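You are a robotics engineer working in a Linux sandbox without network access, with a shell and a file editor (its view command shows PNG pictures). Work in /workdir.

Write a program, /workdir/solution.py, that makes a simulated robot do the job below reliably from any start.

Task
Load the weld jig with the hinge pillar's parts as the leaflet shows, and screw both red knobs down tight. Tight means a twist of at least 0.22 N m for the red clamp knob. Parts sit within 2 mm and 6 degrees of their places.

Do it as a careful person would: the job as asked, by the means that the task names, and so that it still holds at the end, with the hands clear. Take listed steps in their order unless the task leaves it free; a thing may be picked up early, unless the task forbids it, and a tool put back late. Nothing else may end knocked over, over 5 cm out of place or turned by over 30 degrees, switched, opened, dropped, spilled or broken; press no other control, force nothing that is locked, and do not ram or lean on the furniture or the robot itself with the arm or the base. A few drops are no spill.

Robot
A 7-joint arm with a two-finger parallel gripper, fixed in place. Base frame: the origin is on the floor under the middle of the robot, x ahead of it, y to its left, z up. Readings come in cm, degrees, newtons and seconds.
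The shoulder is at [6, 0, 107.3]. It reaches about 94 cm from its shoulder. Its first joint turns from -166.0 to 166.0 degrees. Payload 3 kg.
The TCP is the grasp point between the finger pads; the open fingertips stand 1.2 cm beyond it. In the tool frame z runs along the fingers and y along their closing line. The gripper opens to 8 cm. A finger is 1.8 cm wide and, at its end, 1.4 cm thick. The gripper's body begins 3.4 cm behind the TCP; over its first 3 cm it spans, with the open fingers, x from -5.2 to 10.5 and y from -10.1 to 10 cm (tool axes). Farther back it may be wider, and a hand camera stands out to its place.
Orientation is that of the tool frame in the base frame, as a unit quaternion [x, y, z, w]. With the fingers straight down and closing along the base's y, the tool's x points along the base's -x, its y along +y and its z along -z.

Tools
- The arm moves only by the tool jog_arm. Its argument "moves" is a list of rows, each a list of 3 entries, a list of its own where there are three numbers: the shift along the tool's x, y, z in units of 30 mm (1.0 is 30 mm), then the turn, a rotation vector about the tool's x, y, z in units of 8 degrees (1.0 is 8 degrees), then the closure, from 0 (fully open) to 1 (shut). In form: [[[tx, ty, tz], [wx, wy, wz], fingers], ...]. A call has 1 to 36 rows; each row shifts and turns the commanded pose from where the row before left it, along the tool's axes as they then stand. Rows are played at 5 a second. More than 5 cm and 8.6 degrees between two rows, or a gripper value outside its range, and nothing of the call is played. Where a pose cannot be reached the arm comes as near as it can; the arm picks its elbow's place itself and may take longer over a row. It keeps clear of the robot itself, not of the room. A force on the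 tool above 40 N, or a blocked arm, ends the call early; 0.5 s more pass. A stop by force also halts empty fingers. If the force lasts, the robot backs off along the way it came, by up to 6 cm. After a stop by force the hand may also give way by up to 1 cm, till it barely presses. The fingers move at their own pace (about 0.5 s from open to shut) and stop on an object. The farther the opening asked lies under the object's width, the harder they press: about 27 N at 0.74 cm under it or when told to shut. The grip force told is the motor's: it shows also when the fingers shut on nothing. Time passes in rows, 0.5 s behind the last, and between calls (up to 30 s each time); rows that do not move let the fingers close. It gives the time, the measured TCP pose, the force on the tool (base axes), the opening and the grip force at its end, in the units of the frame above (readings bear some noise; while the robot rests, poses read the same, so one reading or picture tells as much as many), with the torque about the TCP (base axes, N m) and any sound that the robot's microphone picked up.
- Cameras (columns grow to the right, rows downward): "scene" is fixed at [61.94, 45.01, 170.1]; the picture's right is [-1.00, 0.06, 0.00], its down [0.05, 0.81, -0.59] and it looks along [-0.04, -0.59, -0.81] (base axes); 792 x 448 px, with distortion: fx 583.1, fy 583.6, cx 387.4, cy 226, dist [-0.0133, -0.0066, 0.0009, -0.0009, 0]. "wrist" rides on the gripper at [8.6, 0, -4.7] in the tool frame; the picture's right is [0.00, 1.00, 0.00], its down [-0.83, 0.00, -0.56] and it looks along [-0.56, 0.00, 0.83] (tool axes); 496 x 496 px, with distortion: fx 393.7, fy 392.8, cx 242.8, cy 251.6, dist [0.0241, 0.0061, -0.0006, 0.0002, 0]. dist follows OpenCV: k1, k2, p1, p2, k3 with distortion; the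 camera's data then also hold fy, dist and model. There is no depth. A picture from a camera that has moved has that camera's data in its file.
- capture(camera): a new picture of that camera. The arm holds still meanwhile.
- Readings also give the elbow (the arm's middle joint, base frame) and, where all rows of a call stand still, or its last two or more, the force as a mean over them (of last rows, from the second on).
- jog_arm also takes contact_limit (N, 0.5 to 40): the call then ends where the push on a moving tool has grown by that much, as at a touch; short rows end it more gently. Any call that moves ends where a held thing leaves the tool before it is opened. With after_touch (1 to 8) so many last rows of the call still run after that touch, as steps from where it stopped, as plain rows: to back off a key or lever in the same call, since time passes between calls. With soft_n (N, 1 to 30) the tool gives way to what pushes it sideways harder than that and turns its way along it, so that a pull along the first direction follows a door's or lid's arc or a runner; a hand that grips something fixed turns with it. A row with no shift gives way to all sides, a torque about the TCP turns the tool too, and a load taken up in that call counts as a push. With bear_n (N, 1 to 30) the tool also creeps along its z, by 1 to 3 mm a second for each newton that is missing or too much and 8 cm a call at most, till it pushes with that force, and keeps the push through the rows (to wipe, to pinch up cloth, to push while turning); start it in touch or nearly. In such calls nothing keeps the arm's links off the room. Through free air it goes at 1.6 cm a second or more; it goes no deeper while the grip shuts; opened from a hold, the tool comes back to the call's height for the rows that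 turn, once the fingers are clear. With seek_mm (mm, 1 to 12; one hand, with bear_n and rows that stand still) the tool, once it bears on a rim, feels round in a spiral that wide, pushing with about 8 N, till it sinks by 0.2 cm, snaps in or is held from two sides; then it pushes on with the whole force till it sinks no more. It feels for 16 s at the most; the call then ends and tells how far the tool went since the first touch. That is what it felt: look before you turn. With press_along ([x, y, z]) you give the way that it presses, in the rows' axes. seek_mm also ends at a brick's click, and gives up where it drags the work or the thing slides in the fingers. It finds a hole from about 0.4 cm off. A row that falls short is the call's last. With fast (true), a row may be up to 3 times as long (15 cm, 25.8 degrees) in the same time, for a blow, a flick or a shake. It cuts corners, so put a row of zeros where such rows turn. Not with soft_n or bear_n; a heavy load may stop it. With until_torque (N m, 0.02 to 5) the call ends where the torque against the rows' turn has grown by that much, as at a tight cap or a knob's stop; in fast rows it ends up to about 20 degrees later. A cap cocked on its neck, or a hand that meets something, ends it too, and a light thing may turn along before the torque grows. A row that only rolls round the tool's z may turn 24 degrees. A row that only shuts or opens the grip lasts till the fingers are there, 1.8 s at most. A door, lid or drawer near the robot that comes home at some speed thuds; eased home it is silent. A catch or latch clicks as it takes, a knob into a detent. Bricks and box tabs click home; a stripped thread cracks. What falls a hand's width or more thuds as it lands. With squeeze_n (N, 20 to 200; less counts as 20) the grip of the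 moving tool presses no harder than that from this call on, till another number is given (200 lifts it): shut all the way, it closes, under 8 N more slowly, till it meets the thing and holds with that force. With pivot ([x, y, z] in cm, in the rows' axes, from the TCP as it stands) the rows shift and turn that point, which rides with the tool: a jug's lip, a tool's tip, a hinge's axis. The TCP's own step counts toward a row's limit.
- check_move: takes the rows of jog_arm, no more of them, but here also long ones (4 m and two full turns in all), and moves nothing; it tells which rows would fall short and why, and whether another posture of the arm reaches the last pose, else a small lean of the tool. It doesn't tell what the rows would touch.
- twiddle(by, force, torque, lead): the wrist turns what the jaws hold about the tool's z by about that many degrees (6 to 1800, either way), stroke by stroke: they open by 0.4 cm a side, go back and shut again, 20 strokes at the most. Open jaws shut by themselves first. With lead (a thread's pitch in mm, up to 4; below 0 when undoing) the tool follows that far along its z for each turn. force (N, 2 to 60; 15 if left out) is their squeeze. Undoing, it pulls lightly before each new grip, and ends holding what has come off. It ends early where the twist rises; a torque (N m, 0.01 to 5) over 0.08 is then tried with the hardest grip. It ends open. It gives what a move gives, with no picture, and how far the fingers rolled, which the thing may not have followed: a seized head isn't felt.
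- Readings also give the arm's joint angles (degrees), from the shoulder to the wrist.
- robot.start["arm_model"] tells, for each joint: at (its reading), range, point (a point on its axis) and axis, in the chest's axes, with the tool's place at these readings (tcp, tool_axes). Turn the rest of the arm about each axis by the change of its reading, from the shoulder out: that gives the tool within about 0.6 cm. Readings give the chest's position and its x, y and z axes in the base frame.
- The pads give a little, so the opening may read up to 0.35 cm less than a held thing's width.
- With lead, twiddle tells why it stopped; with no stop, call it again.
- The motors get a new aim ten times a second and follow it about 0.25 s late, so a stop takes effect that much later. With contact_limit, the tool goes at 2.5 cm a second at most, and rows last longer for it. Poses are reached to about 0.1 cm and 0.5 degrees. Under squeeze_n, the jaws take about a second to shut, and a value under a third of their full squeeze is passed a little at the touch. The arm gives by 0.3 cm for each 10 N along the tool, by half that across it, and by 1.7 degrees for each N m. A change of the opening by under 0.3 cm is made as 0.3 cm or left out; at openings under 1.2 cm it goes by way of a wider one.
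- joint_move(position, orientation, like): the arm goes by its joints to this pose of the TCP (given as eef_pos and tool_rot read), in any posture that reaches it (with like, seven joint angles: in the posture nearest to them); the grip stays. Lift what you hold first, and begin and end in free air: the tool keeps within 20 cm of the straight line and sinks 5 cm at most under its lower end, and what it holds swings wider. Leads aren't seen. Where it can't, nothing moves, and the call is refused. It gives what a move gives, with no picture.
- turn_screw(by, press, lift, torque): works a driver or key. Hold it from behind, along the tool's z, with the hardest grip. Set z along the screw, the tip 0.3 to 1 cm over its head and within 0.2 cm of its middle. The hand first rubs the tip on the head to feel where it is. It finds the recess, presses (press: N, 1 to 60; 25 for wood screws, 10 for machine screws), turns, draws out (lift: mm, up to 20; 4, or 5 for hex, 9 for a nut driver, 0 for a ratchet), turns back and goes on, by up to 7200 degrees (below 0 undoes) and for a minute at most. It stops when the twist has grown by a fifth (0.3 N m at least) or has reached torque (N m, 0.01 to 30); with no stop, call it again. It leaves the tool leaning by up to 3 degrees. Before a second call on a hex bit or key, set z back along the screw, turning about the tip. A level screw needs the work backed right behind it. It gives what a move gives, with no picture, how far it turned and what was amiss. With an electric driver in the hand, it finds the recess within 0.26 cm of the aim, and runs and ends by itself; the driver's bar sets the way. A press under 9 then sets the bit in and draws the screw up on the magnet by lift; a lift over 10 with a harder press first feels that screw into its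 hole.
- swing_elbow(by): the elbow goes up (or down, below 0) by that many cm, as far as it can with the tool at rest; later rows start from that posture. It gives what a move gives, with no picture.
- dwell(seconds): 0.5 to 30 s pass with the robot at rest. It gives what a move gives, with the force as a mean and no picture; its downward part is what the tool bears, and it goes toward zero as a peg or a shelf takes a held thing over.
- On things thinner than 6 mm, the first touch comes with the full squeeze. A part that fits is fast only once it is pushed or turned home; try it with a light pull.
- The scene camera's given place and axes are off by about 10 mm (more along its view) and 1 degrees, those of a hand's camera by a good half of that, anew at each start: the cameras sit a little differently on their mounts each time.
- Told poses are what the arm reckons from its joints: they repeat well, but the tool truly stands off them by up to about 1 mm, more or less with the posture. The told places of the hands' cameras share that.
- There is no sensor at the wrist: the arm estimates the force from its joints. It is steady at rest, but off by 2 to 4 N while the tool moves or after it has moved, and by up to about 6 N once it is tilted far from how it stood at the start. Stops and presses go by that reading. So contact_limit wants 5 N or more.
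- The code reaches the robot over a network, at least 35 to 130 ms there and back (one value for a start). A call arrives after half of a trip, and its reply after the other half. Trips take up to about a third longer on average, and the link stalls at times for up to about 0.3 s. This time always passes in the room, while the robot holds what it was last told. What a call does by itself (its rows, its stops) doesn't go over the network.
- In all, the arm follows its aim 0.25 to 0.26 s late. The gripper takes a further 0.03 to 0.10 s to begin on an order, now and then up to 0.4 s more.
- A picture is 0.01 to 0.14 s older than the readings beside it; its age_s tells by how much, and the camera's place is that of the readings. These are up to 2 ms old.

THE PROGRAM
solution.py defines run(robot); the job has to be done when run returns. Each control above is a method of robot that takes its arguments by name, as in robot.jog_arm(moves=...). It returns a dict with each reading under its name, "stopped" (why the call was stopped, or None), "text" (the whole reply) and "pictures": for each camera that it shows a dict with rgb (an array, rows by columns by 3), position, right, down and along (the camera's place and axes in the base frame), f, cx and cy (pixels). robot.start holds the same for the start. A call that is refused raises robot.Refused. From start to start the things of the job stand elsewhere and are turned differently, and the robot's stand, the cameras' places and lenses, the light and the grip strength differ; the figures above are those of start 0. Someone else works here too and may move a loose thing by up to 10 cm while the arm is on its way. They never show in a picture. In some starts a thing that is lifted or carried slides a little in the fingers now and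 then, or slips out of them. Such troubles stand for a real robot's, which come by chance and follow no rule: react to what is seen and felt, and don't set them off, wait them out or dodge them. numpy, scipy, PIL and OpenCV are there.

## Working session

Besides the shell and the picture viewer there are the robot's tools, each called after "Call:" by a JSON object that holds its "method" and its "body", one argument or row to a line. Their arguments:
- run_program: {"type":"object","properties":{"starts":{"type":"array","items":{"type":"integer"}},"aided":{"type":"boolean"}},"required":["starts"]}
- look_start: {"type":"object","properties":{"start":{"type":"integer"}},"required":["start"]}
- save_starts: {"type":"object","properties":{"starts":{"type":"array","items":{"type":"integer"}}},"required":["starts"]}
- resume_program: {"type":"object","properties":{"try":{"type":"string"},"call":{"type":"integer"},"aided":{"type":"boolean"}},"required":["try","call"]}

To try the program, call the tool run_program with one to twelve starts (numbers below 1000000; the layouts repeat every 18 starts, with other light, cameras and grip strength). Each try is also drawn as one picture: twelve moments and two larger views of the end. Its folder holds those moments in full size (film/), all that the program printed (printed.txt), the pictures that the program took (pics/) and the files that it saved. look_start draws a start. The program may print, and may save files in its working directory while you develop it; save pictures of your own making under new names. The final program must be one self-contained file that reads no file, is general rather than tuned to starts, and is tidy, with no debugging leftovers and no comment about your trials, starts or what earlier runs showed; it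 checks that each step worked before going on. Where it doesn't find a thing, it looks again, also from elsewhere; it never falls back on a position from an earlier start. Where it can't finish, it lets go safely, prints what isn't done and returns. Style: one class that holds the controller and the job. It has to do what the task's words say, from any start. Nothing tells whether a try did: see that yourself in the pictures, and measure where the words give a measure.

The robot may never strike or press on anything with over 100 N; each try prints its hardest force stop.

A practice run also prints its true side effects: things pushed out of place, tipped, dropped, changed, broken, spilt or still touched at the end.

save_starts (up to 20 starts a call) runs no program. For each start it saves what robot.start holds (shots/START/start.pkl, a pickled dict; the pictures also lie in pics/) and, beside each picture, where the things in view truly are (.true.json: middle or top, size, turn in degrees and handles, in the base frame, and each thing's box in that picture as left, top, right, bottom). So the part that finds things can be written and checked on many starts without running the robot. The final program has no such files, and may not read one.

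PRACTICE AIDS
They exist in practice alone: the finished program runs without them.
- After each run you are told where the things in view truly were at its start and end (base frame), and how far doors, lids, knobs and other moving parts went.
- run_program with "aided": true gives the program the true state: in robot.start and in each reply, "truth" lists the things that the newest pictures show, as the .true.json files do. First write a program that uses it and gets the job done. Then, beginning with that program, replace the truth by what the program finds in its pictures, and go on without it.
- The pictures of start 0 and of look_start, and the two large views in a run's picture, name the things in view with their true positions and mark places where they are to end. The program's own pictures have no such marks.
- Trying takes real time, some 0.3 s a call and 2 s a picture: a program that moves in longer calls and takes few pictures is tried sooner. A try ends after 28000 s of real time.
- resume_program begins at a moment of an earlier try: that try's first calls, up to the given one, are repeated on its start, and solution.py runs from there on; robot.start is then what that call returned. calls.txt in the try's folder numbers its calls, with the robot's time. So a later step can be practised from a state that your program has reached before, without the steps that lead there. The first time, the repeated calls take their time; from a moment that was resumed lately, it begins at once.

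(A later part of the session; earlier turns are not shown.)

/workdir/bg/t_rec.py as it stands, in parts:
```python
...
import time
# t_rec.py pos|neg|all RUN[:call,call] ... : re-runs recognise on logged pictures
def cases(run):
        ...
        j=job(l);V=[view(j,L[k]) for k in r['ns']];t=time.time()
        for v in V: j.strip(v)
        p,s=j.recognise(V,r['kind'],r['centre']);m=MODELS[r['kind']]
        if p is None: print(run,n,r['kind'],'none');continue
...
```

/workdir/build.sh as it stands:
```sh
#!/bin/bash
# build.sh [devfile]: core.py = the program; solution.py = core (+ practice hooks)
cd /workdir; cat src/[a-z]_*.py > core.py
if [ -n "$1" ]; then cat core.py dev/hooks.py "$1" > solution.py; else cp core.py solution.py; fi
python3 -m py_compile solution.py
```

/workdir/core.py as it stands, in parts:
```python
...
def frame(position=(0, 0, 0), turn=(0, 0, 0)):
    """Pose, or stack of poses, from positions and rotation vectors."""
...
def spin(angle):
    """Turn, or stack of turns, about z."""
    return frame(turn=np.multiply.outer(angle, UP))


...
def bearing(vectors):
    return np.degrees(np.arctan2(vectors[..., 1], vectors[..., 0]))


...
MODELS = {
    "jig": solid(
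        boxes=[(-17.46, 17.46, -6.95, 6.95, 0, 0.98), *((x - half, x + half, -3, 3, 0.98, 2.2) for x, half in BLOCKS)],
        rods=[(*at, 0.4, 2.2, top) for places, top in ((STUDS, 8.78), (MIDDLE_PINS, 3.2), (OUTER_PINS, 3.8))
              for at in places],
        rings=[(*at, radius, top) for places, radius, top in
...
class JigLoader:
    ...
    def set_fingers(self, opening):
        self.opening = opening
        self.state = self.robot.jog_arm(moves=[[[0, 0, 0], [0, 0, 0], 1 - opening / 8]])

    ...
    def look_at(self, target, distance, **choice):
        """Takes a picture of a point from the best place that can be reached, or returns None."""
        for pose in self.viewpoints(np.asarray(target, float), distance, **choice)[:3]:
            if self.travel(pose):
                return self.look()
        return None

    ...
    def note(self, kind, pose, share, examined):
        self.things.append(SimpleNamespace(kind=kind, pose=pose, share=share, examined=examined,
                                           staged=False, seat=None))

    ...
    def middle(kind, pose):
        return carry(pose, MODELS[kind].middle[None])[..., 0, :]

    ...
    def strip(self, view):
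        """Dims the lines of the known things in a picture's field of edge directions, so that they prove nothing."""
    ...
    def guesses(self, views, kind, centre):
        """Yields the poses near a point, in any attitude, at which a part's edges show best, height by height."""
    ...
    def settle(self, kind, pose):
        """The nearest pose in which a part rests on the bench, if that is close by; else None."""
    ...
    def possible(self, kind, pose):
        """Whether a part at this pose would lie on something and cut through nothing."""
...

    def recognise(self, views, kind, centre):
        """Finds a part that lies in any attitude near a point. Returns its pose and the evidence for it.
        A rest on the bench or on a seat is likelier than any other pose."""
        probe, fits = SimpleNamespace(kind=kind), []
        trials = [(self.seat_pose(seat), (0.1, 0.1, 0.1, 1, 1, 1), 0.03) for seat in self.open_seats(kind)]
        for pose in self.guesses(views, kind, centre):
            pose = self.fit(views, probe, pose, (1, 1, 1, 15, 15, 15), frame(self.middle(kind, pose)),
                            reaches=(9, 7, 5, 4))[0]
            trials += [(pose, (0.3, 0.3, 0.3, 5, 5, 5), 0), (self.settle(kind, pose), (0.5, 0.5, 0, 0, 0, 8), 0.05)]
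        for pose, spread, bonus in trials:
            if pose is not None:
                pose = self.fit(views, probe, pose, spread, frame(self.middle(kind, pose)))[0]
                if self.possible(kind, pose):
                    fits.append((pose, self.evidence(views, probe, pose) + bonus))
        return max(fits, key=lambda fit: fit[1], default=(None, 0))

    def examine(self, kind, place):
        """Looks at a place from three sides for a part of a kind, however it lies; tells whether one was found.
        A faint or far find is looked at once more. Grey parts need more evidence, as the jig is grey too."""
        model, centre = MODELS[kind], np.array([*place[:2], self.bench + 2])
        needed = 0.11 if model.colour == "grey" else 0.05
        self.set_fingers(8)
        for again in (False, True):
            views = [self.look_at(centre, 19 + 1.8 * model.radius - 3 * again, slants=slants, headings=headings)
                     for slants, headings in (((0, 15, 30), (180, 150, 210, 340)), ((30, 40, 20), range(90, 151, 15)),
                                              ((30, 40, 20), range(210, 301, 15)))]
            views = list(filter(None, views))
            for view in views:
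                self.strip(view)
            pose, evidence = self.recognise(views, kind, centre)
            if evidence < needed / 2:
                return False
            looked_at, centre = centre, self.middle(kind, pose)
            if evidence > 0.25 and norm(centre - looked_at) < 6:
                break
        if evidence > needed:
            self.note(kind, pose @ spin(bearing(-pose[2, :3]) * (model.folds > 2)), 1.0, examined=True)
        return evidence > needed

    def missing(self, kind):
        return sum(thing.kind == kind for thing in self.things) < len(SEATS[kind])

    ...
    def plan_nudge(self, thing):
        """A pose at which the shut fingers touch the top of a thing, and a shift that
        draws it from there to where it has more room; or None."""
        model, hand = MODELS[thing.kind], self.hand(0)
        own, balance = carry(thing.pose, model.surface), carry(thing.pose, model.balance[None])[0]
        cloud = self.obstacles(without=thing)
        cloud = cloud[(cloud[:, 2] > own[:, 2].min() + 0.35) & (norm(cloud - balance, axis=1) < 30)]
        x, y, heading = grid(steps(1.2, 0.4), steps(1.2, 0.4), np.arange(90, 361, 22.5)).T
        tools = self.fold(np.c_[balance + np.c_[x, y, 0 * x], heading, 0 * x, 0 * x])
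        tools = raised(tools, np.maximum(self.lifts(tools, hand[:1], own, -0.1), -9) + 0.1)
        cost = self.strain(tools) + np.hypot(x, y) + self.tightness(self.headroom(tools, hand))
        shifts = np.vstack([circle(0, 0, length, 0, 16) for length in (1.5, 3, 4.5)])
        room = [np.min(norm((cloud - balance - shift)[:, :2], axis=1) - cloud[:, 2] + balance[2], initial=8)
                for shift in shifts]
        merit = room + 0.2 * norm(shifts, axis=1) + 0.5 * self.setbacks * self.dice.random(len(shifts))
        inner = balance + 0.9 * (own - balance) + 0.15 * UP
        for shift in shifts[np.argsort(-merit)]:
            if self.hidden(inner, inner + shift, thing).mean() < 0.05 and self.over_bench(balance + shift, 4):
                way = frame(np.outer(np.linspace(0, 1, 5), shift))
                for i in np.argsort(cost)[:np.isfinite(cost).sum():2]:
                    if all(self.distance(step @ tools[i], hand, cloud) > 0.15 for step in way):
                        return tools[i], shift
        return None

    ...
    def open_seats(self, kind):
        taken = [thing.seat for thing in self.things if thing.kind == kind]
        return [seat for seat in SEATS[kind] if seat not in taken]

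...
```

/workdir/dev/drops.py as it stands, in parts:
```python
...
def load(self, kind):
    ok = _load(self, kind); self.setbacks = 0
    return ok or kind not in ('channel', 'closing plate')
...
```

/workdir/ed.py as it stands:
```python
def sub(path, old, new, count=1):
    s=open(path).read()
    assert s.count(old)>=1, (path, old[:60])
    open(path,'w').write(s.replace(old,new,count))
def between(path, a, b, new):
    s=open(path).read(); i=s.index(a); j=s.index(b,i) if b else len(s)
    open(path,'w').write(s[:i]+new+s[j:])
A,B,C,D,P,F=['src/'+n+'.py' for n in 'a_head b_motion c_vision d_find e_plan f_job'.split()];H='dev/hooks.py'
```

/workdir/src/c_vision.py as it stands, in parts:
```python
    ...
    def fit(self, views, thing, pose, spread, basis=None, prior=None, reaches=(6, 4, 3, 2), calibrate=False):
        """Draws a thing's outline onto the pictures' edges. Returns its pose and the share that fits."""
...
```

```bash
cd /workdir && python3 - <<'E'
from ed import *
sub(P,"room + 0.2 * norm(shifts","room + 0.1 * norm(shifts")
between(D,"    def recognise(self","    def missing(self",'''    def recognise(self, views, kind, centre):
        """Finds a part that lies in any attitude near a point. Returns its pose and the evidence for it.
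        The open seats are tried first, and a rest on the bench is likelier than any other pose."""
        probe, fits = SimpleNamespace(kind=kind), []
        for seat in map(self.seat_pose, self.open_seats(kind)):
            pose, share = self.fit(views, probe, seat, (0.1, 0.1, 0.1, 1, 1, 1), reaches=(4, 3, 2))
            if share > 0.55 and norm((seat[:3, 3] - centre)[:2]) < 9:
                return pose, share
        for view in views:
            self.strip(view)
        for guess in self.guesses(views, kind, centre):
            rough = self.fit(views, probe, guess, (1, 1, 1, 15, 15, 15), frame(self.middle(kind, guess)),
                             reaches=(9, 7, 5, 4))[0]
            for pose, spread, bonus in ((rough, (0.3, 0.3, 0.3, 5, 5, 5), 0),
                                        (self.settle(kind, rough), (0.5, 0.5, 0, 0, 0, 8), 0.05)):
                if pose is not None:
                    pose = self.fit(views, probe, pose, spread, frame(self.middle(kind, pose)))[0]
                    if self.possible(kind, pose):
                        fits.append((pose, self.evidence(views, probe, pose) + bonus))
        return max(fits, key=lambda fit: fit[1], default=(None, 0))

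    def examine(self, kind, place):
        """Looks at a place from three sides for a part of a kind, however it lies; tells whether one was found.
        A faint or far find is looked at once more."""
        model, centre, finds = MODELS[kind], np.array([*place[:2], self.bench + 2]), []
        self.set_fingers(8)
        for again in (False, True):
            views = [self.look_at(centre, 19 + 1.8 * model.radius - 3 * again, slants=slants, headings=headings)
                     for slants, headings in (((0, 15, 30), (180, 150, 210, 340)), ((30, 40, 20), range(90, 151, 15)),
                                              ((30, 40, 20), range(210, 301, 15)))]
            finds.append(self.recognise(list(filter(None, views)), kind, centre))
            pose, evidence = finds[-1]
            if evidence < 0.03 or (evidence > 0.25 and norm(self.middle(kind, pose) - centre) < 6):
                break
            centre = self.middle(kind, pose)
        pose, evidence = max(finds, key=lambda find: find[1])
        if evidence > 0.07:
            self.note(kind, pose @ spin(bearing(-pose[2, :3]) * (model.folds > 2)), 1.0, examined=True)
        return evidence > 0.07

''')
sub('t_rec.py',"        for v in V: j.strip(v)\n","")
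E
./build.sh dev/drops.py; sleep 420; tail -n +12 bg/neg.txt
```

```text
start2 75 channel ev -0.05 sh 0.23 J [ 3.8 27.3 12.9] tilt 13 | neg 31s
start2 393 tube ev 0.01 sh 0.29 J [ 4.5 -1.5  3.5] tilt 81 | neg 8s
start2 408 tube ev 0.01 sh 0.33 J [1.7 1.4 3.2] tilt 89 | neg 5s
start2 415 tube ev 0.03 sh 0.00 J [-5.8  0.   4.5] tilt 0 | neg 6s
start2 422 tube ev 0.03 sh 0.00 J [5.8 0.  4.5] tilt 0 | neg 5s
start2 437 tube ev 0.03 sh 0.00 J [-5.8  0.   4.5] tilt 0 | neg 3s
start2 446 tube ev 0.03 sh 0.00 J [-5.8  0.   4.5] tilt 0 | neg 4s
start2 453 tube ev 0.03 sh 0.00 J [-5.8  0.   4.5] tilt 0 | neg 3s
start2 470 tube ev 0.03 sh 0.00 J [-5.8  0.   4.5] tilt 0 | neg 3s
start2 673 knob ev 0.03 sh 0.00 J [-5.8 -0.   9.1] tilt 0 | neg 0s
start2 682 knob ev -0.68 sh 0.05 J [-5.8  0.   9.1] tilt 0 | neg 1s
start2 689 knob ev 0.03 sh 0.00 J [-5.8 -0.   9.1] tilt 0 | neg 0s
start2 719 knob ev 0.03 sh 0.00 J [5.8 0.  9.1] tilt 0 | neg 0s
start4 290 tube ev 0.03 sh 0.00 J [-5.8  0.   4.5] tilt 0 | neg 7s
start4 304 tube ev 0.03 sh 0.00 J [5.8 0.  4.5] tilt 0 | neg 8s
start4 310 tube ev -0.01 sh 0.37 J [-4.7 -1.2  2.9] tilt 88 | neg 7s
start4 317 tube ev -0.07 sh 0.33 J [-4.8  1.8  3.8] tilt 83 | neg 5s
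start4 343 tube ev 0.03 sh 0.00 J [-5.8  0.   4.5] tilt 0 | neg 4s
start4 352 tube ev 0.03 sh 0.00 J [-5.8  0.   4.5] tilt 0 | neg 3s
start4 369 tube ev 0.03 sh 0.00 J [-5.8  0.   4.5] tilt 0 | neg 5s
start4 375 tube ev -0.04 sh 0.03 J [-5.8 -0.   4.5] tilt 0 | neg 5s
start4 417 tube ev 0.03 sh 0.00 J [5.8 0.  4.5] tilt 0 | neg 0s
start4 549 closing plate ev 0.05 sh 0.33 J [3.6 4.2 6.7] tilt 50 | neg 28s
start4 556 closing plate ev -0.12 sh 0.16 J [-5.6 -4.2  7.6] tilt 32 | neg 19s
start4 563 closing plate ev -0.04 sh 0.23 J [ 6.4 -0.9  8.1] tilt 44 | neg 27s
start4 570 closing plate ev -0.09 sh 0.21 J [-6.8  0.1  6.6] tilt 39 | neg 27s
start4 608 closing plate ev -0.01 sh 0.20 J [0.  0.  6.2] tilt 0 | neg 34s
start4 619 closing plate ev 0.06 sh 0.52 J [24.1 25.2  3.7] tilt 25 | neg 48s
start6 376 bulkhead ev -0.08 sh 0.17 J [-16.2 -14.5   3.7] tilt 133 | neg 13s
start6 385 bulkhead ev -0.16 sh 0.13 J [1.8 0.1 3.7] tilt 1 | neg 14s
start6 398 bulkhead ev -0.09 sh 0.18 J [ 4.3 -5.7  2.5] tilt 25 | neg 12s
start6 429 bulkhead ev -0.02 sh 0.31 J [9.4 1.1 7.6] tilt 21 | neg 12s
start6 750 knob ev 0.03 sh 0.00 J [-5.8  0.   9.1] tilt 0 | neg 1s
start6 759 knob ev -0.55 sh 0.05 J [-5.8  0.   9.1] tilt 0 | neg 1s
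start6 790 knob ev 0.03 sh 0.00 J [5.8 0.  9.1] tilt 0 | neg 0s
start11 214 nut ev -0.07 sh 0.12 J [-0.6  7.6  0.9] tilt 106 | neg 7s
start11 245 nut ev 0.03 sh 0.00 J [10.6 -1.6  3.3] tilt 0 | neg 5s
start11 672 bridge ev -0.01 sh 0.22 J [ 0.7 -6.7  2.2] tilt 10 | neg 8s
Traceback (most recent call last):
  File "/workdir/bg/t_rec.py", line 22, in <module>
    p,s=j.recognise(V,r['kind'],r['centre']);m=MODELS[r['kind']]
        ~~~~~~~~~~~^^^^^^^^^^^^^^^^^^^^^^^^^
  File "/workdir/bg/core.py", line 1001, in recognise
    fits.append((pose, self.evidence(views, probe, pose) + bonus))
                       ~~~~~~~~~~~~~^^^^^^^^^^^^^^^^^^^^
  File "/workdir/bg/core.py", line 928, in evidence
    return total / len(views) / (2 * np.pi * MODELS[thing.kind].radius)
           ~~~~~~^~~~~~~~~~~~
ZeroDivisionError: division by zero
```

```bash
cd /workdir && sed -i 's/evidence > 0.07/evidence > 0.08/' src/d_find.py && sed -i 's/^RATE = .*/RATE = 0.45/; s/ok = _load(self, kind); self.setbacks = 0/ok = _load(self, kind); self.setbacks = 0; self.lost = None/' dev/drops.py && ./build.sh dev/drops.py && awk 'length>120' core.py
```

```text
                         if np.ptp(patch, axis=0).max() < 2 * MODELS[kind].radius + 4 and self.over_bench(patch.mean(0))]
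```

Call:
{"method": "run_program", "body": {
  "starts": [19,20,22,24,29,30],
  "aided": true
}}

```text
start 19: the program ran to its end; ended at 2320 s after 1017 calls; force stops 0; side effects: none; picture: runs/018_start19/film.png
truly, at the start (base frame, cm): long pillar channel middle [23.7, 52.7, 75.5], turned -121.0 degrees; black hinge plate middle [72.1, -11.2, 75.1], turned -90.0 degrees; brown bulkhead middle [1.3, 63.3, 75.3], turned 172.0 degrees; crush tube middle [47.9, 47.5, 76.1], turned 18.0 degrees; yellow clamp bridge middle [58.6, 40.9, 75.3], turned 10.0 degrees; black hinge plate middle [74.7, 1.2, 75.1], turned -32.0 degrees; brown bulkhead middle [13.8, 63.8, 75.3], turned -75.0 degrees; crush tube middle [36.3, 19.5, 76.1], turned -179.0 degrees; yellow clamp bridge middle [67.7, 31.5, 75.3], turned -155.0 degrees; round weld nut middle [47.1, 8.4, 74.6], turned 83.0 degrees; round weld nut middle [31.9, 23.0, 74.6], turned 70.0 degrees; round weld nut middle [21.9, 33.1, 74.6], turned 15.0 degrees; round weld nut middle [58.6, -3.4, 74.6], turned 3.0 degrees; short closing plate middle [62.9, 10.5, 75.3], turned 61.0 degrees; black saddle bracket middle [82.6, 7.7, 74.8], turned 173.0 degrees; red clamp knob middle [82.1, 26.8, 75.2], turned 37.0 degrees
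truly, at the end (base frame, cm): long pillar channel middle [44.2, 32.8, 77.7], turned -45.0 degrees; black hinge plate middle [51.9, 25.2, 77.5], turned -44.0 degrees; crush tube middle [48.3, 28.8, 78.4], turned -51.0 degrees; yellow clamp bridge middle [40.1, 37.0, 80.6], turned -45.0 degrees; black hinge plate middle [36.5, 40.5, 77.5], turned 135.0 degrees; yellow clamp bridge middle [48.3, 28.8, 80.6], turned 135.0 degrees; round weld nut middle [52.9, 26.5, 77.3], turned 98.0 degrees; round weld nut middle [50.5, 24.2, 77.3], turned 91.0 degrees; round weld nut middle [18.7, 50.2, 74.9], turned -14.0 degrees; round weld nut middle [37.8, 41.5, 77.3], turned -25.0 degrees; short closing plate middle [44.3, 32.9, 80.4], turned 135.0 degrees; black saddle bracket middle [44.2, 32.9, 80.1], turned -45.0 degrees; red clamp knob middle [40.1, 37.0, 83.1], turned 126.0 degrees; red clamp knob middle [48.3, 28.8, 83.1], turned -86.0 degrees; leaflet middle [67.6, 56.7, 87.3], turned -49.0 degrees
load nut False #474 [116.0s]
The jig is loaded and both knobs are tight.
end 1017 calls 274 pics 525 s cpu 10 drops

start 20: the program ran to its end; ended at 3181 s after 1409 calls; force stops 0; side effects: none; picture: runs/018_start20/film.png
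truly, at the start (base frame, cm): long pillar channel middle [17.3, 75.8, 75.5], turned 41.0 degrees; black hinge plate middle [65.0, 8.0, 75.1], turned 13.0 degrees; brown bulkhead middle [-8.1, 74.6, 75.3], turned -136.0 degrees; crush tube middle [48.3, 57.5, 76.1], turned -43.0 degrees; yellow clamp bridge middle [40.7, 61.6, 75.3], turned 160.0 degrees; black hinge plate middle [35.8, 25.4, 75.1], turned -63.0 degrees; brown bulkhead middle [2.8, 80.5, 75.3], turned 85.0 degrees; crush tube middle [9.7, 51.6, 76.1], turned -33.0 degrees; yellow clamp bridge middle [58.8, 41.5, 75.3], turned -162.0 degrees; round weld nut middle [21.9, 66.8, 74.6], turned -77.0 degrees; round weld nut middle [16.1, 52.5, 74.6], turned -95.0 degrees; round weld nut middle [19.0, 40.1, 74.6], turned 23.0 degrees; round weld nut middle [21.8, 44.6, 74.6], turned 76.0 degrees; short closing plate middle [52.1, 21.4, 75.3], turned 42.0 degrees; black saddle bracket middle [66.6, 31.7, 74.8], turned -24.0 degrees; red clamp knob middle [71.4, 23.7, 75.2], turned 92.0 degrees
truly, at the end (base frame, cm): long pillar channel middle [33.6, 50.6, 77.7], turned 135.0 degrees; black hinge plate middle [41.3, 42.9, 77.5], turned -45.0 degrees; yellow clamp bridge middle [4.2, 68.9, 75.1], turned -179.0 degrees; black hinge plate middle [25.9, 58.3, 77.5], turned 135.0 degrees; yellow clamp bridge middle [58.8, 41.5, 75.3], turned -162.0 degrees; round weld nut middle [24.9, 57.0, 77.3], turned 173.0 degrees; round weld nut middle [22.8, 57.2, 77.5], turned -44.0 degrees; round weld nut middle [42.2, 44.2, 77.3], turned -21.0 degrees; round weld nut middle [27.2, 59.2, 77.3], turned 61.0 degrees; short closing plate middle [33.6, 50.5, 80.4], turned 135.0 degrees; black saddle bracket middle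 [33.6, 50.6, 80.1], turned 135.0 degrees; red clamp knob middle [37.7, 46.5, 83.1], turned -106.0 degrees; red clamp knob middle [29.5, 54.7, 83.1], turned -92.0 degrees; leaflet middle [55.5, 71.2, 87.3], turned -44.0 degrees
load nut False #417 [125.6s]
load bridge False #1247 [228.5s]
The jig is loaded and both knobs are tight.
end 1409 calls 376 pics 536 s cpu 10 drops

start 22: the program ran to its end; ended at 2109 s after 919 calls; force stops 0; side effects: none; picture: runs/018_start22/film.png
truly, at the start (base frame, cm): long pillar channel middle [61.2, 50.0, 75.5], turned 6.0 degrees; black hinge plate middle [55.7, -29.4, 75.1], turned -74.0 degrees; brown bulkhead middle [48.2, 68.6, 75.3], turned -28.0 degrees; crush tube middle [66.6, 37.3, 76.1], turned 4.0 degrees; yellow clamp bridge middle [66.0, 26.0, 75.3], turned 0.0 degrees; black hinge plate middle [44.3, -27.5, 75.1], turned -147.0 degrees; brown bulkhead middle [58.0, 65.9, 75.3], turned 131.0 degrees; crush tube middle [46.3, 26.9, 76.1], turned -129.0 degrees; yellow clamp bridge middle [58.7, -16.7, 75.3], turned 173.0 degrees; round weld nut middle [38.1, 2.4, 74.6], turned -35.0 degrees; round weld nut middle [65.4, 16.6, 74.6], turned 76.0 degrees; round weld nut middle [41.8, 27.4, 74.6], turned -97.0 degrees; round weld nut middle [52.5, 39.8, 74.6], turned 111.0 degrees; short closing plate middle [39.7, -10.0, 75.3], turned -79.0 degrees; black saddle bracket middle [67.9, -20.7, 74.8], turned 12.0 degrees; red clamp knob middle [75.1, -18.2, 75.2], turned 42.0 degrees
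truly, at the end (base frame, cm): long pillar channel middle [54.5, 17.0, 77.7], turned 90.0 degrees; black hinge plate middle [54.5, 27.9, 77.5], turned 90.0 degrees; crush tube middle [54.6, 22.8, 78.4], turned -118.0 degrees; yellow clamp bridge middle [54.5, 22.8, 80.6], turned -90.0 degrees; black hinge plate middle [54.5, 6.1, 77.5], turned -90.0 degrees; yellow clamp bridge middle [54.5, 11.2, 80.6], turned -90.0 degrees; round weld nut middle [56.1, 27.6, 77.3], turned 95.0 degrees; round weld nut middle [52.9, 27.6, 77.3], turned 124.0 degrees; short closing plate middle [54.6, 17.0, 80.4], turned 90.0 degrees; black saddle bracket middle [54.6, 17.0, 80.1], turned 90.0 degrees; red clamp knob middle [54.5, 22.8, 83.1], turned 42.0 degrees; red clamp knob middle [54.5, 11.2, 83.1], turned 42.0 degrees; leaflet middle [84.2, 10.3, 87.3], turned -86.0 degrees
The jig is loaded and both knobs are tight.
end 919 calls 241 pics 366 s cpu 9 drops

start 24: the program ran to its end; ended at 2136 s after 770 calls; force stops 1, the hardest at 40 N; side effects: none; picture: runs/018_start24/film.png
truly, at the start (base frame, cm): long pillar channel middle [54.9, 47.6, 75.5], turned 6.0 degrees; black hinge plate middle [43.1, -35.2, 75.1], turned -83.0 degrees; brown bulkhead middle [40.1, 35.3, 75.3], turned -83.0 degrees; crush tube middle [44.1, 16.4, 76.1], turned 66.0 degrees; yellow clamp bridge middle [68.2, 18.5, 75.3], turned -158.0 degrees; black hinge plate middle [68.8, -1.4, 75.1], turned -167.0 degrees; brown bulkhead middle [53.6, 59.7, 75.3], turned -97.0 degrees; crush tube middle [66.3, 5.8, 76.1], turned -130.0 degrees; yellow clamp bridge middle [66.8, 10.1, 75.3], turned -87.0 degrees; round weld nut middle [56.9, 66.5, 74.6], turned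 -179.0 degrees; round weld nut middle [43.4, 3.4, 74.6], turned -123.0 degrees; round weld nut middle [38.1, 22.5, 74.6], turned -109.0 degrees; round weld nut middle [43.8, 26.8, 74.6], turned 156.0 degrees; short closing plate middle [45.6, -11.4, 75.3], turned -58.0 degrees; black saddle bracket middle [53.1, -36.6, 74.8], turned -23.0 degrees; red clamp knob middle [66.8, -28.7, 75.2], turned -123.0 degrees
truly, at the end (base frame, cm): long pillar channel middle [54.5, 17.0, 77.7], turned 90.0 degrees; black hinge plate middle [54.5, 27.9, 77.5], turned 90.0 degrees; brown bulkhead middle [54.5, 15.2, 77.7], turned -90.0 degrees; crush tube middle [54.4, 22.8, 78.4], turned 87.0 degrees; yellow clamp bridge middle [56.5, 20.8, 80.2], turned 179.0 degrees; black hinge plate middle [54.5, 6.1, 77.5], turned -90.0 degrees; brown bulkhead middle [54.5, 18.7, 77.7], turned 90.0 degrees; crush tube middle [55.3, 9.6, 77.2], turned 90.0 degrees; yellow clamp bridge middle [54.5, 11.2, 80.5], turned -90.0 degrees; round weld nut middle [56.1, 27.6, 77.3], turned -59.0 degrees; round weld nut middle [52.9, 27.6, 77.3], turned 125.0 degrees; short closing plate middle [40.2, 8.7, 75.8], turned 8.0 degrees; black saddle bracket middle [54.6, 16.5, 80.0], turned 96.0 degrees; red clamp knob middle [54.5, 11.2, 82.9], turned 133.0 degrees; red clamp knob middle [54.5, 22.8, 83.1], turned -172.0 degrees; leaflet middle [84.3, 24.5, 87.3], turned -91.0 degrees
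load tube False #543 [413.8s]
load bridge False #713 [106.3s]
The jig is loaded and both knobs are tight.
end 770 calls 215 pics 581 s cpu 7 drops

start 29: the program ran to its end; ended at 1951 s after 813 calls; force stops 1, the hardest at 46 N; side effects: none; picture: runs/018_start29/film.png
truly, at the start (base frame, cm): long pillar channel middle [27.0, 69.7, 75.5], turned 45.0 degrees; black hinge plate middle [70.3, 1.8, 75.1], turned 67.0 degrees; brown bulkhead middle [12.7, 70.2, 75.3], turned 165.0 degrees; crush tube middle [53.0, 28.7, 76.1], turned 88.0 degrees; yellow clamp bridge middle [66.1, 39.2, 75.3], turned -156.0 degrees; black hinge plate middle [83.8, 22.5, 75.1], turned -113.0 degrees; brown bulkhead middle [17.1, 76.6, 75.3], turned 48.0 degrees; crush tube middle [47.1, 57.3, 76.1], turned 104.0 degrees; yellow clamp bridge middle [50.6, 52.0, 75.3], turned -66.0 degrees; round weld nut middle [8.0, 77.9, 74.6], turned 111.0 degrees; round weld nut middle [41.6, 55.5, 74.6], turned 117.0 degrees; round weld nut middle [38.0, 28.3, 74.6], turned 176.0 degrees; round weld nut middle [42.4, 25.1, 74.6], turned 157.0 degrees; short closing plate middle [63.6, 20.0, 75.3], turned 14.0 degrees; black saddle bracket middle [78.0, 14.1, 74.8], turned 167.0 degrees; red clamp knob middle [60.4, 33.6, 75.2], turned 41.0 degrees
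truly, at the end (base frame, cm): long pillar channel middle [40.6, 43.5, 77.7], turned 135.0 degrees; black hinge plate middle [33.0, 51.2, 77.5], turned 135.0 degrees; brown bulkhead middle [39.4, 44.7, 77.7], turned 135.0 degrees; crush tube middle [44.7, 39.3, 78.4], turned 158.0 degrees; yellow clamp bridge middle [44.7, 39.3, 80.5], turned 135.0 degrees; black hinge plate middle [48.3, 35.8, 77.5], turned -45.0 degrees; brown bulkhead middle [41.9, 42.3, 77.7], turned -45.0 degrees; crush tube middle [36.5, 47.6, 78.4], turned -121.0 degrees; yellow clamp bridge middle [36.6, 47.7, 80.5], turned -84.0 degrees; round weld nut middle [32.0, 49.9, 77.3], turned -56.0 degrees; round weld nut middle [34.3, 52.1, 77.3], turned -165.0 degrees; short closing plate middle [33.0, 36.8, 77.7], turned -45.0 degrees; black saddle bracket middle [40.7, 43.6, 80.0], turned -45.0 degrees; red clamp knob middle [36.6, 47.6, 82.9], turned -35.0 degrees; red clamp knob middle [44.8, 39.4, 82.9], turned 38.0 degrees; leaflet middle [64.2, 64.7, 87.3], turned -46.0 degrees
The jig is loaded and both knobs are tight.
end 813 calls 217 pics 315 s cpu 7 drops

start 30: the program ran to its end; ended at 1999 s after 864 calls; force stops 0; side effects: none; picture: runs/018_start30/film.png
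truly, at the start (base frame, cm): long pillar channel middle [14.9, 62.7, 75.5], turned 38.0 degrees; black hinge plate middle [61.0, -3.8, 75.1], turned -3.0 degrees; brown bulkhead middle [-1.3, 65.2, 75.3], turned 28.0 degrees; crush tube middle [15.7, 49.0, 76.1], turned 148.0 degrees; yellow clamp bridge middle [32.8, 25.9, 75.3], turned -112.0 degrees; black hinge plate middle [67.4, 8.4, 75.1], turned 75.0 degrees; brown bulkhead middle [11.4, 76.7, 75.3], turned 86.0 degrees; crush tube middle [16.3, 38.1, 76.1], turned -4.0 degrees; yellow clamp bridge middle [54.3, 39.8, 75.3], turned -155.0 degrees; round weld nut middle [36.5, 57.4, 74.6], turned -103.0 degrees; round weld nut middle [-2.1, 53.7, 74.6], turned 101.0 degrees; round weld nut middle [33.7, 16.2, 74.6], turned -116.0 degrees; round weld nut middle [19.6, 41.2, 74.6], turned 12.0 degrees; short closing plate middle [52.7, 13.0, 75.3], turned 36.0 degrees; black saddle bracket middle [67.8, 23.3, 74.8], turned 171.0 degrees; red clamp knob middle [62.7, 35.5, 75.2], turned -93.0 degrees
truly, at the end (base frame, cm): long pillar channel middle [37.1, 39.9, 77.7], turned 135.0 degrees; black hinge plate middle [44.8, 32.3, 77.5], turned -45.0 degrees; crush tube middle [41.2, 35.9, 78.4], turned -137.0 degrees; yellow clamp bridge middle [41.3, 35.8, 80.6], turned 135.0 degrees; black hinge plate middle [29.5, 47.6, 77.5], turned 135.0 degrees; yellow clamp bridge middle [33.0, 44.0, 80.6], turned -45.0 degrees; round weld nut middle [28.5, 46.3, 77.3], turned -126.0 degrees; round weld nut middle [30.8, 48.6, 77.3], turned 56.0 degrees; round weld nut middle [45.8, 33.6, 77.3], turned -102.0 degrees; round weld nut middle [43.5, 31.4, 77.3], turned 44.0 degrees; short closing plate middle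 [37.1, 39.9, 80.4], turned 135.0 degrees; black saddle bracket middle [37.2, 39.9, 80.1], turned -45.0 degrees; red clamp knob middle [41.2, 35.9, 83.1], turned -99.0 degrees; red clamp knob middle [33.0, 44.1, 83.1], turned 3.0 degrees; leaflet middle [54.5, 65.8, 87.3], turned -47.0 degrees
The jig is loaded and both knobs are tight.
end 864 calls 216 pics 315 s cpu 8 drops
```

```bash
cd /workdir && ls && wc -l src/*.py && cat ev.sh lg.sh && ls tries 2>/dev/null | tail -20
```

```text
__pycache__
base.py
bg
build.sh
c1.py
core.py
dev
ed.py
ev.sh
geo.py
lg.sh
lv.py
m1.py
m2.py
m3.py
m4.py
m5.py
meas.py
mont.py
pics
runs
rv.py
shots
solution.py
src
src_v1
src_v2
start0
t1.py
t2.py
t_all.py
t_dbg.py
t_det.py
t_far.py
t_hold.py
t_mem.py
t_plan.py
t_rec.py
t_rec0.py
t_route.py
t_see.py
t_stage.py
t_stage2.py
t_zoom.py
tmp
  251 src/a_head.py
  257 src/b_motion.py
  218 src/c_vision.py
  371 src/d_find.py
  178 src/e_plan.py
  280 src/f_job.py
 1555 total
#!/bin/bash
# ev.sh RUN... : events
for r in "$@"; do echo "== $r"; grep -E "DROP|recognise|STOP|pick .* False|insert False|inspect .* False|  stage|forget|lower False|load .*False|NONE|nudge|tighten False|start_thread False|Trace|Error" runs/$r/verbose.txt | sed 's/ \[[0-9.]*s\]$//; s/truth-est/te/; s/recognise/rec/; s/stopped in row/row/; s/; the commanded.*//; s/  */ /g' | cut -c1-150 | awk '{k=$1" "$2; if (k==p && $1=="lower") next; p=k; print}'; done
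#!/bin/bash
# lg.sh RUN from to : compact log between call numbers
awk -v a=$2 -v b=$3 '{ if (match($0,/^  #[0-9]+/)) n=substr($0,4,RLENGTH-3)+0; if (n>=a && n<=b) print }' runs/$1/verbose.txt | sed "s/{'moves': \([0-9]*\), 'contact_limit': 7}/f\1/; s/{'moves': \([0-9]*\)}/m\1/; s/ jog_arm//; s/ q\[[^]]*\]//; s/stopped in row/ROW/; s/the force on the tool changed.*/touch/; s/ \[[0-9.]*s\]$//; s/  */ /g; s/ t[0-9.]* p/ /; s/jig-frame/J/; s/truth-est/te/; s/locate //; s/ share//" | cut -c1-${4:-210}
```

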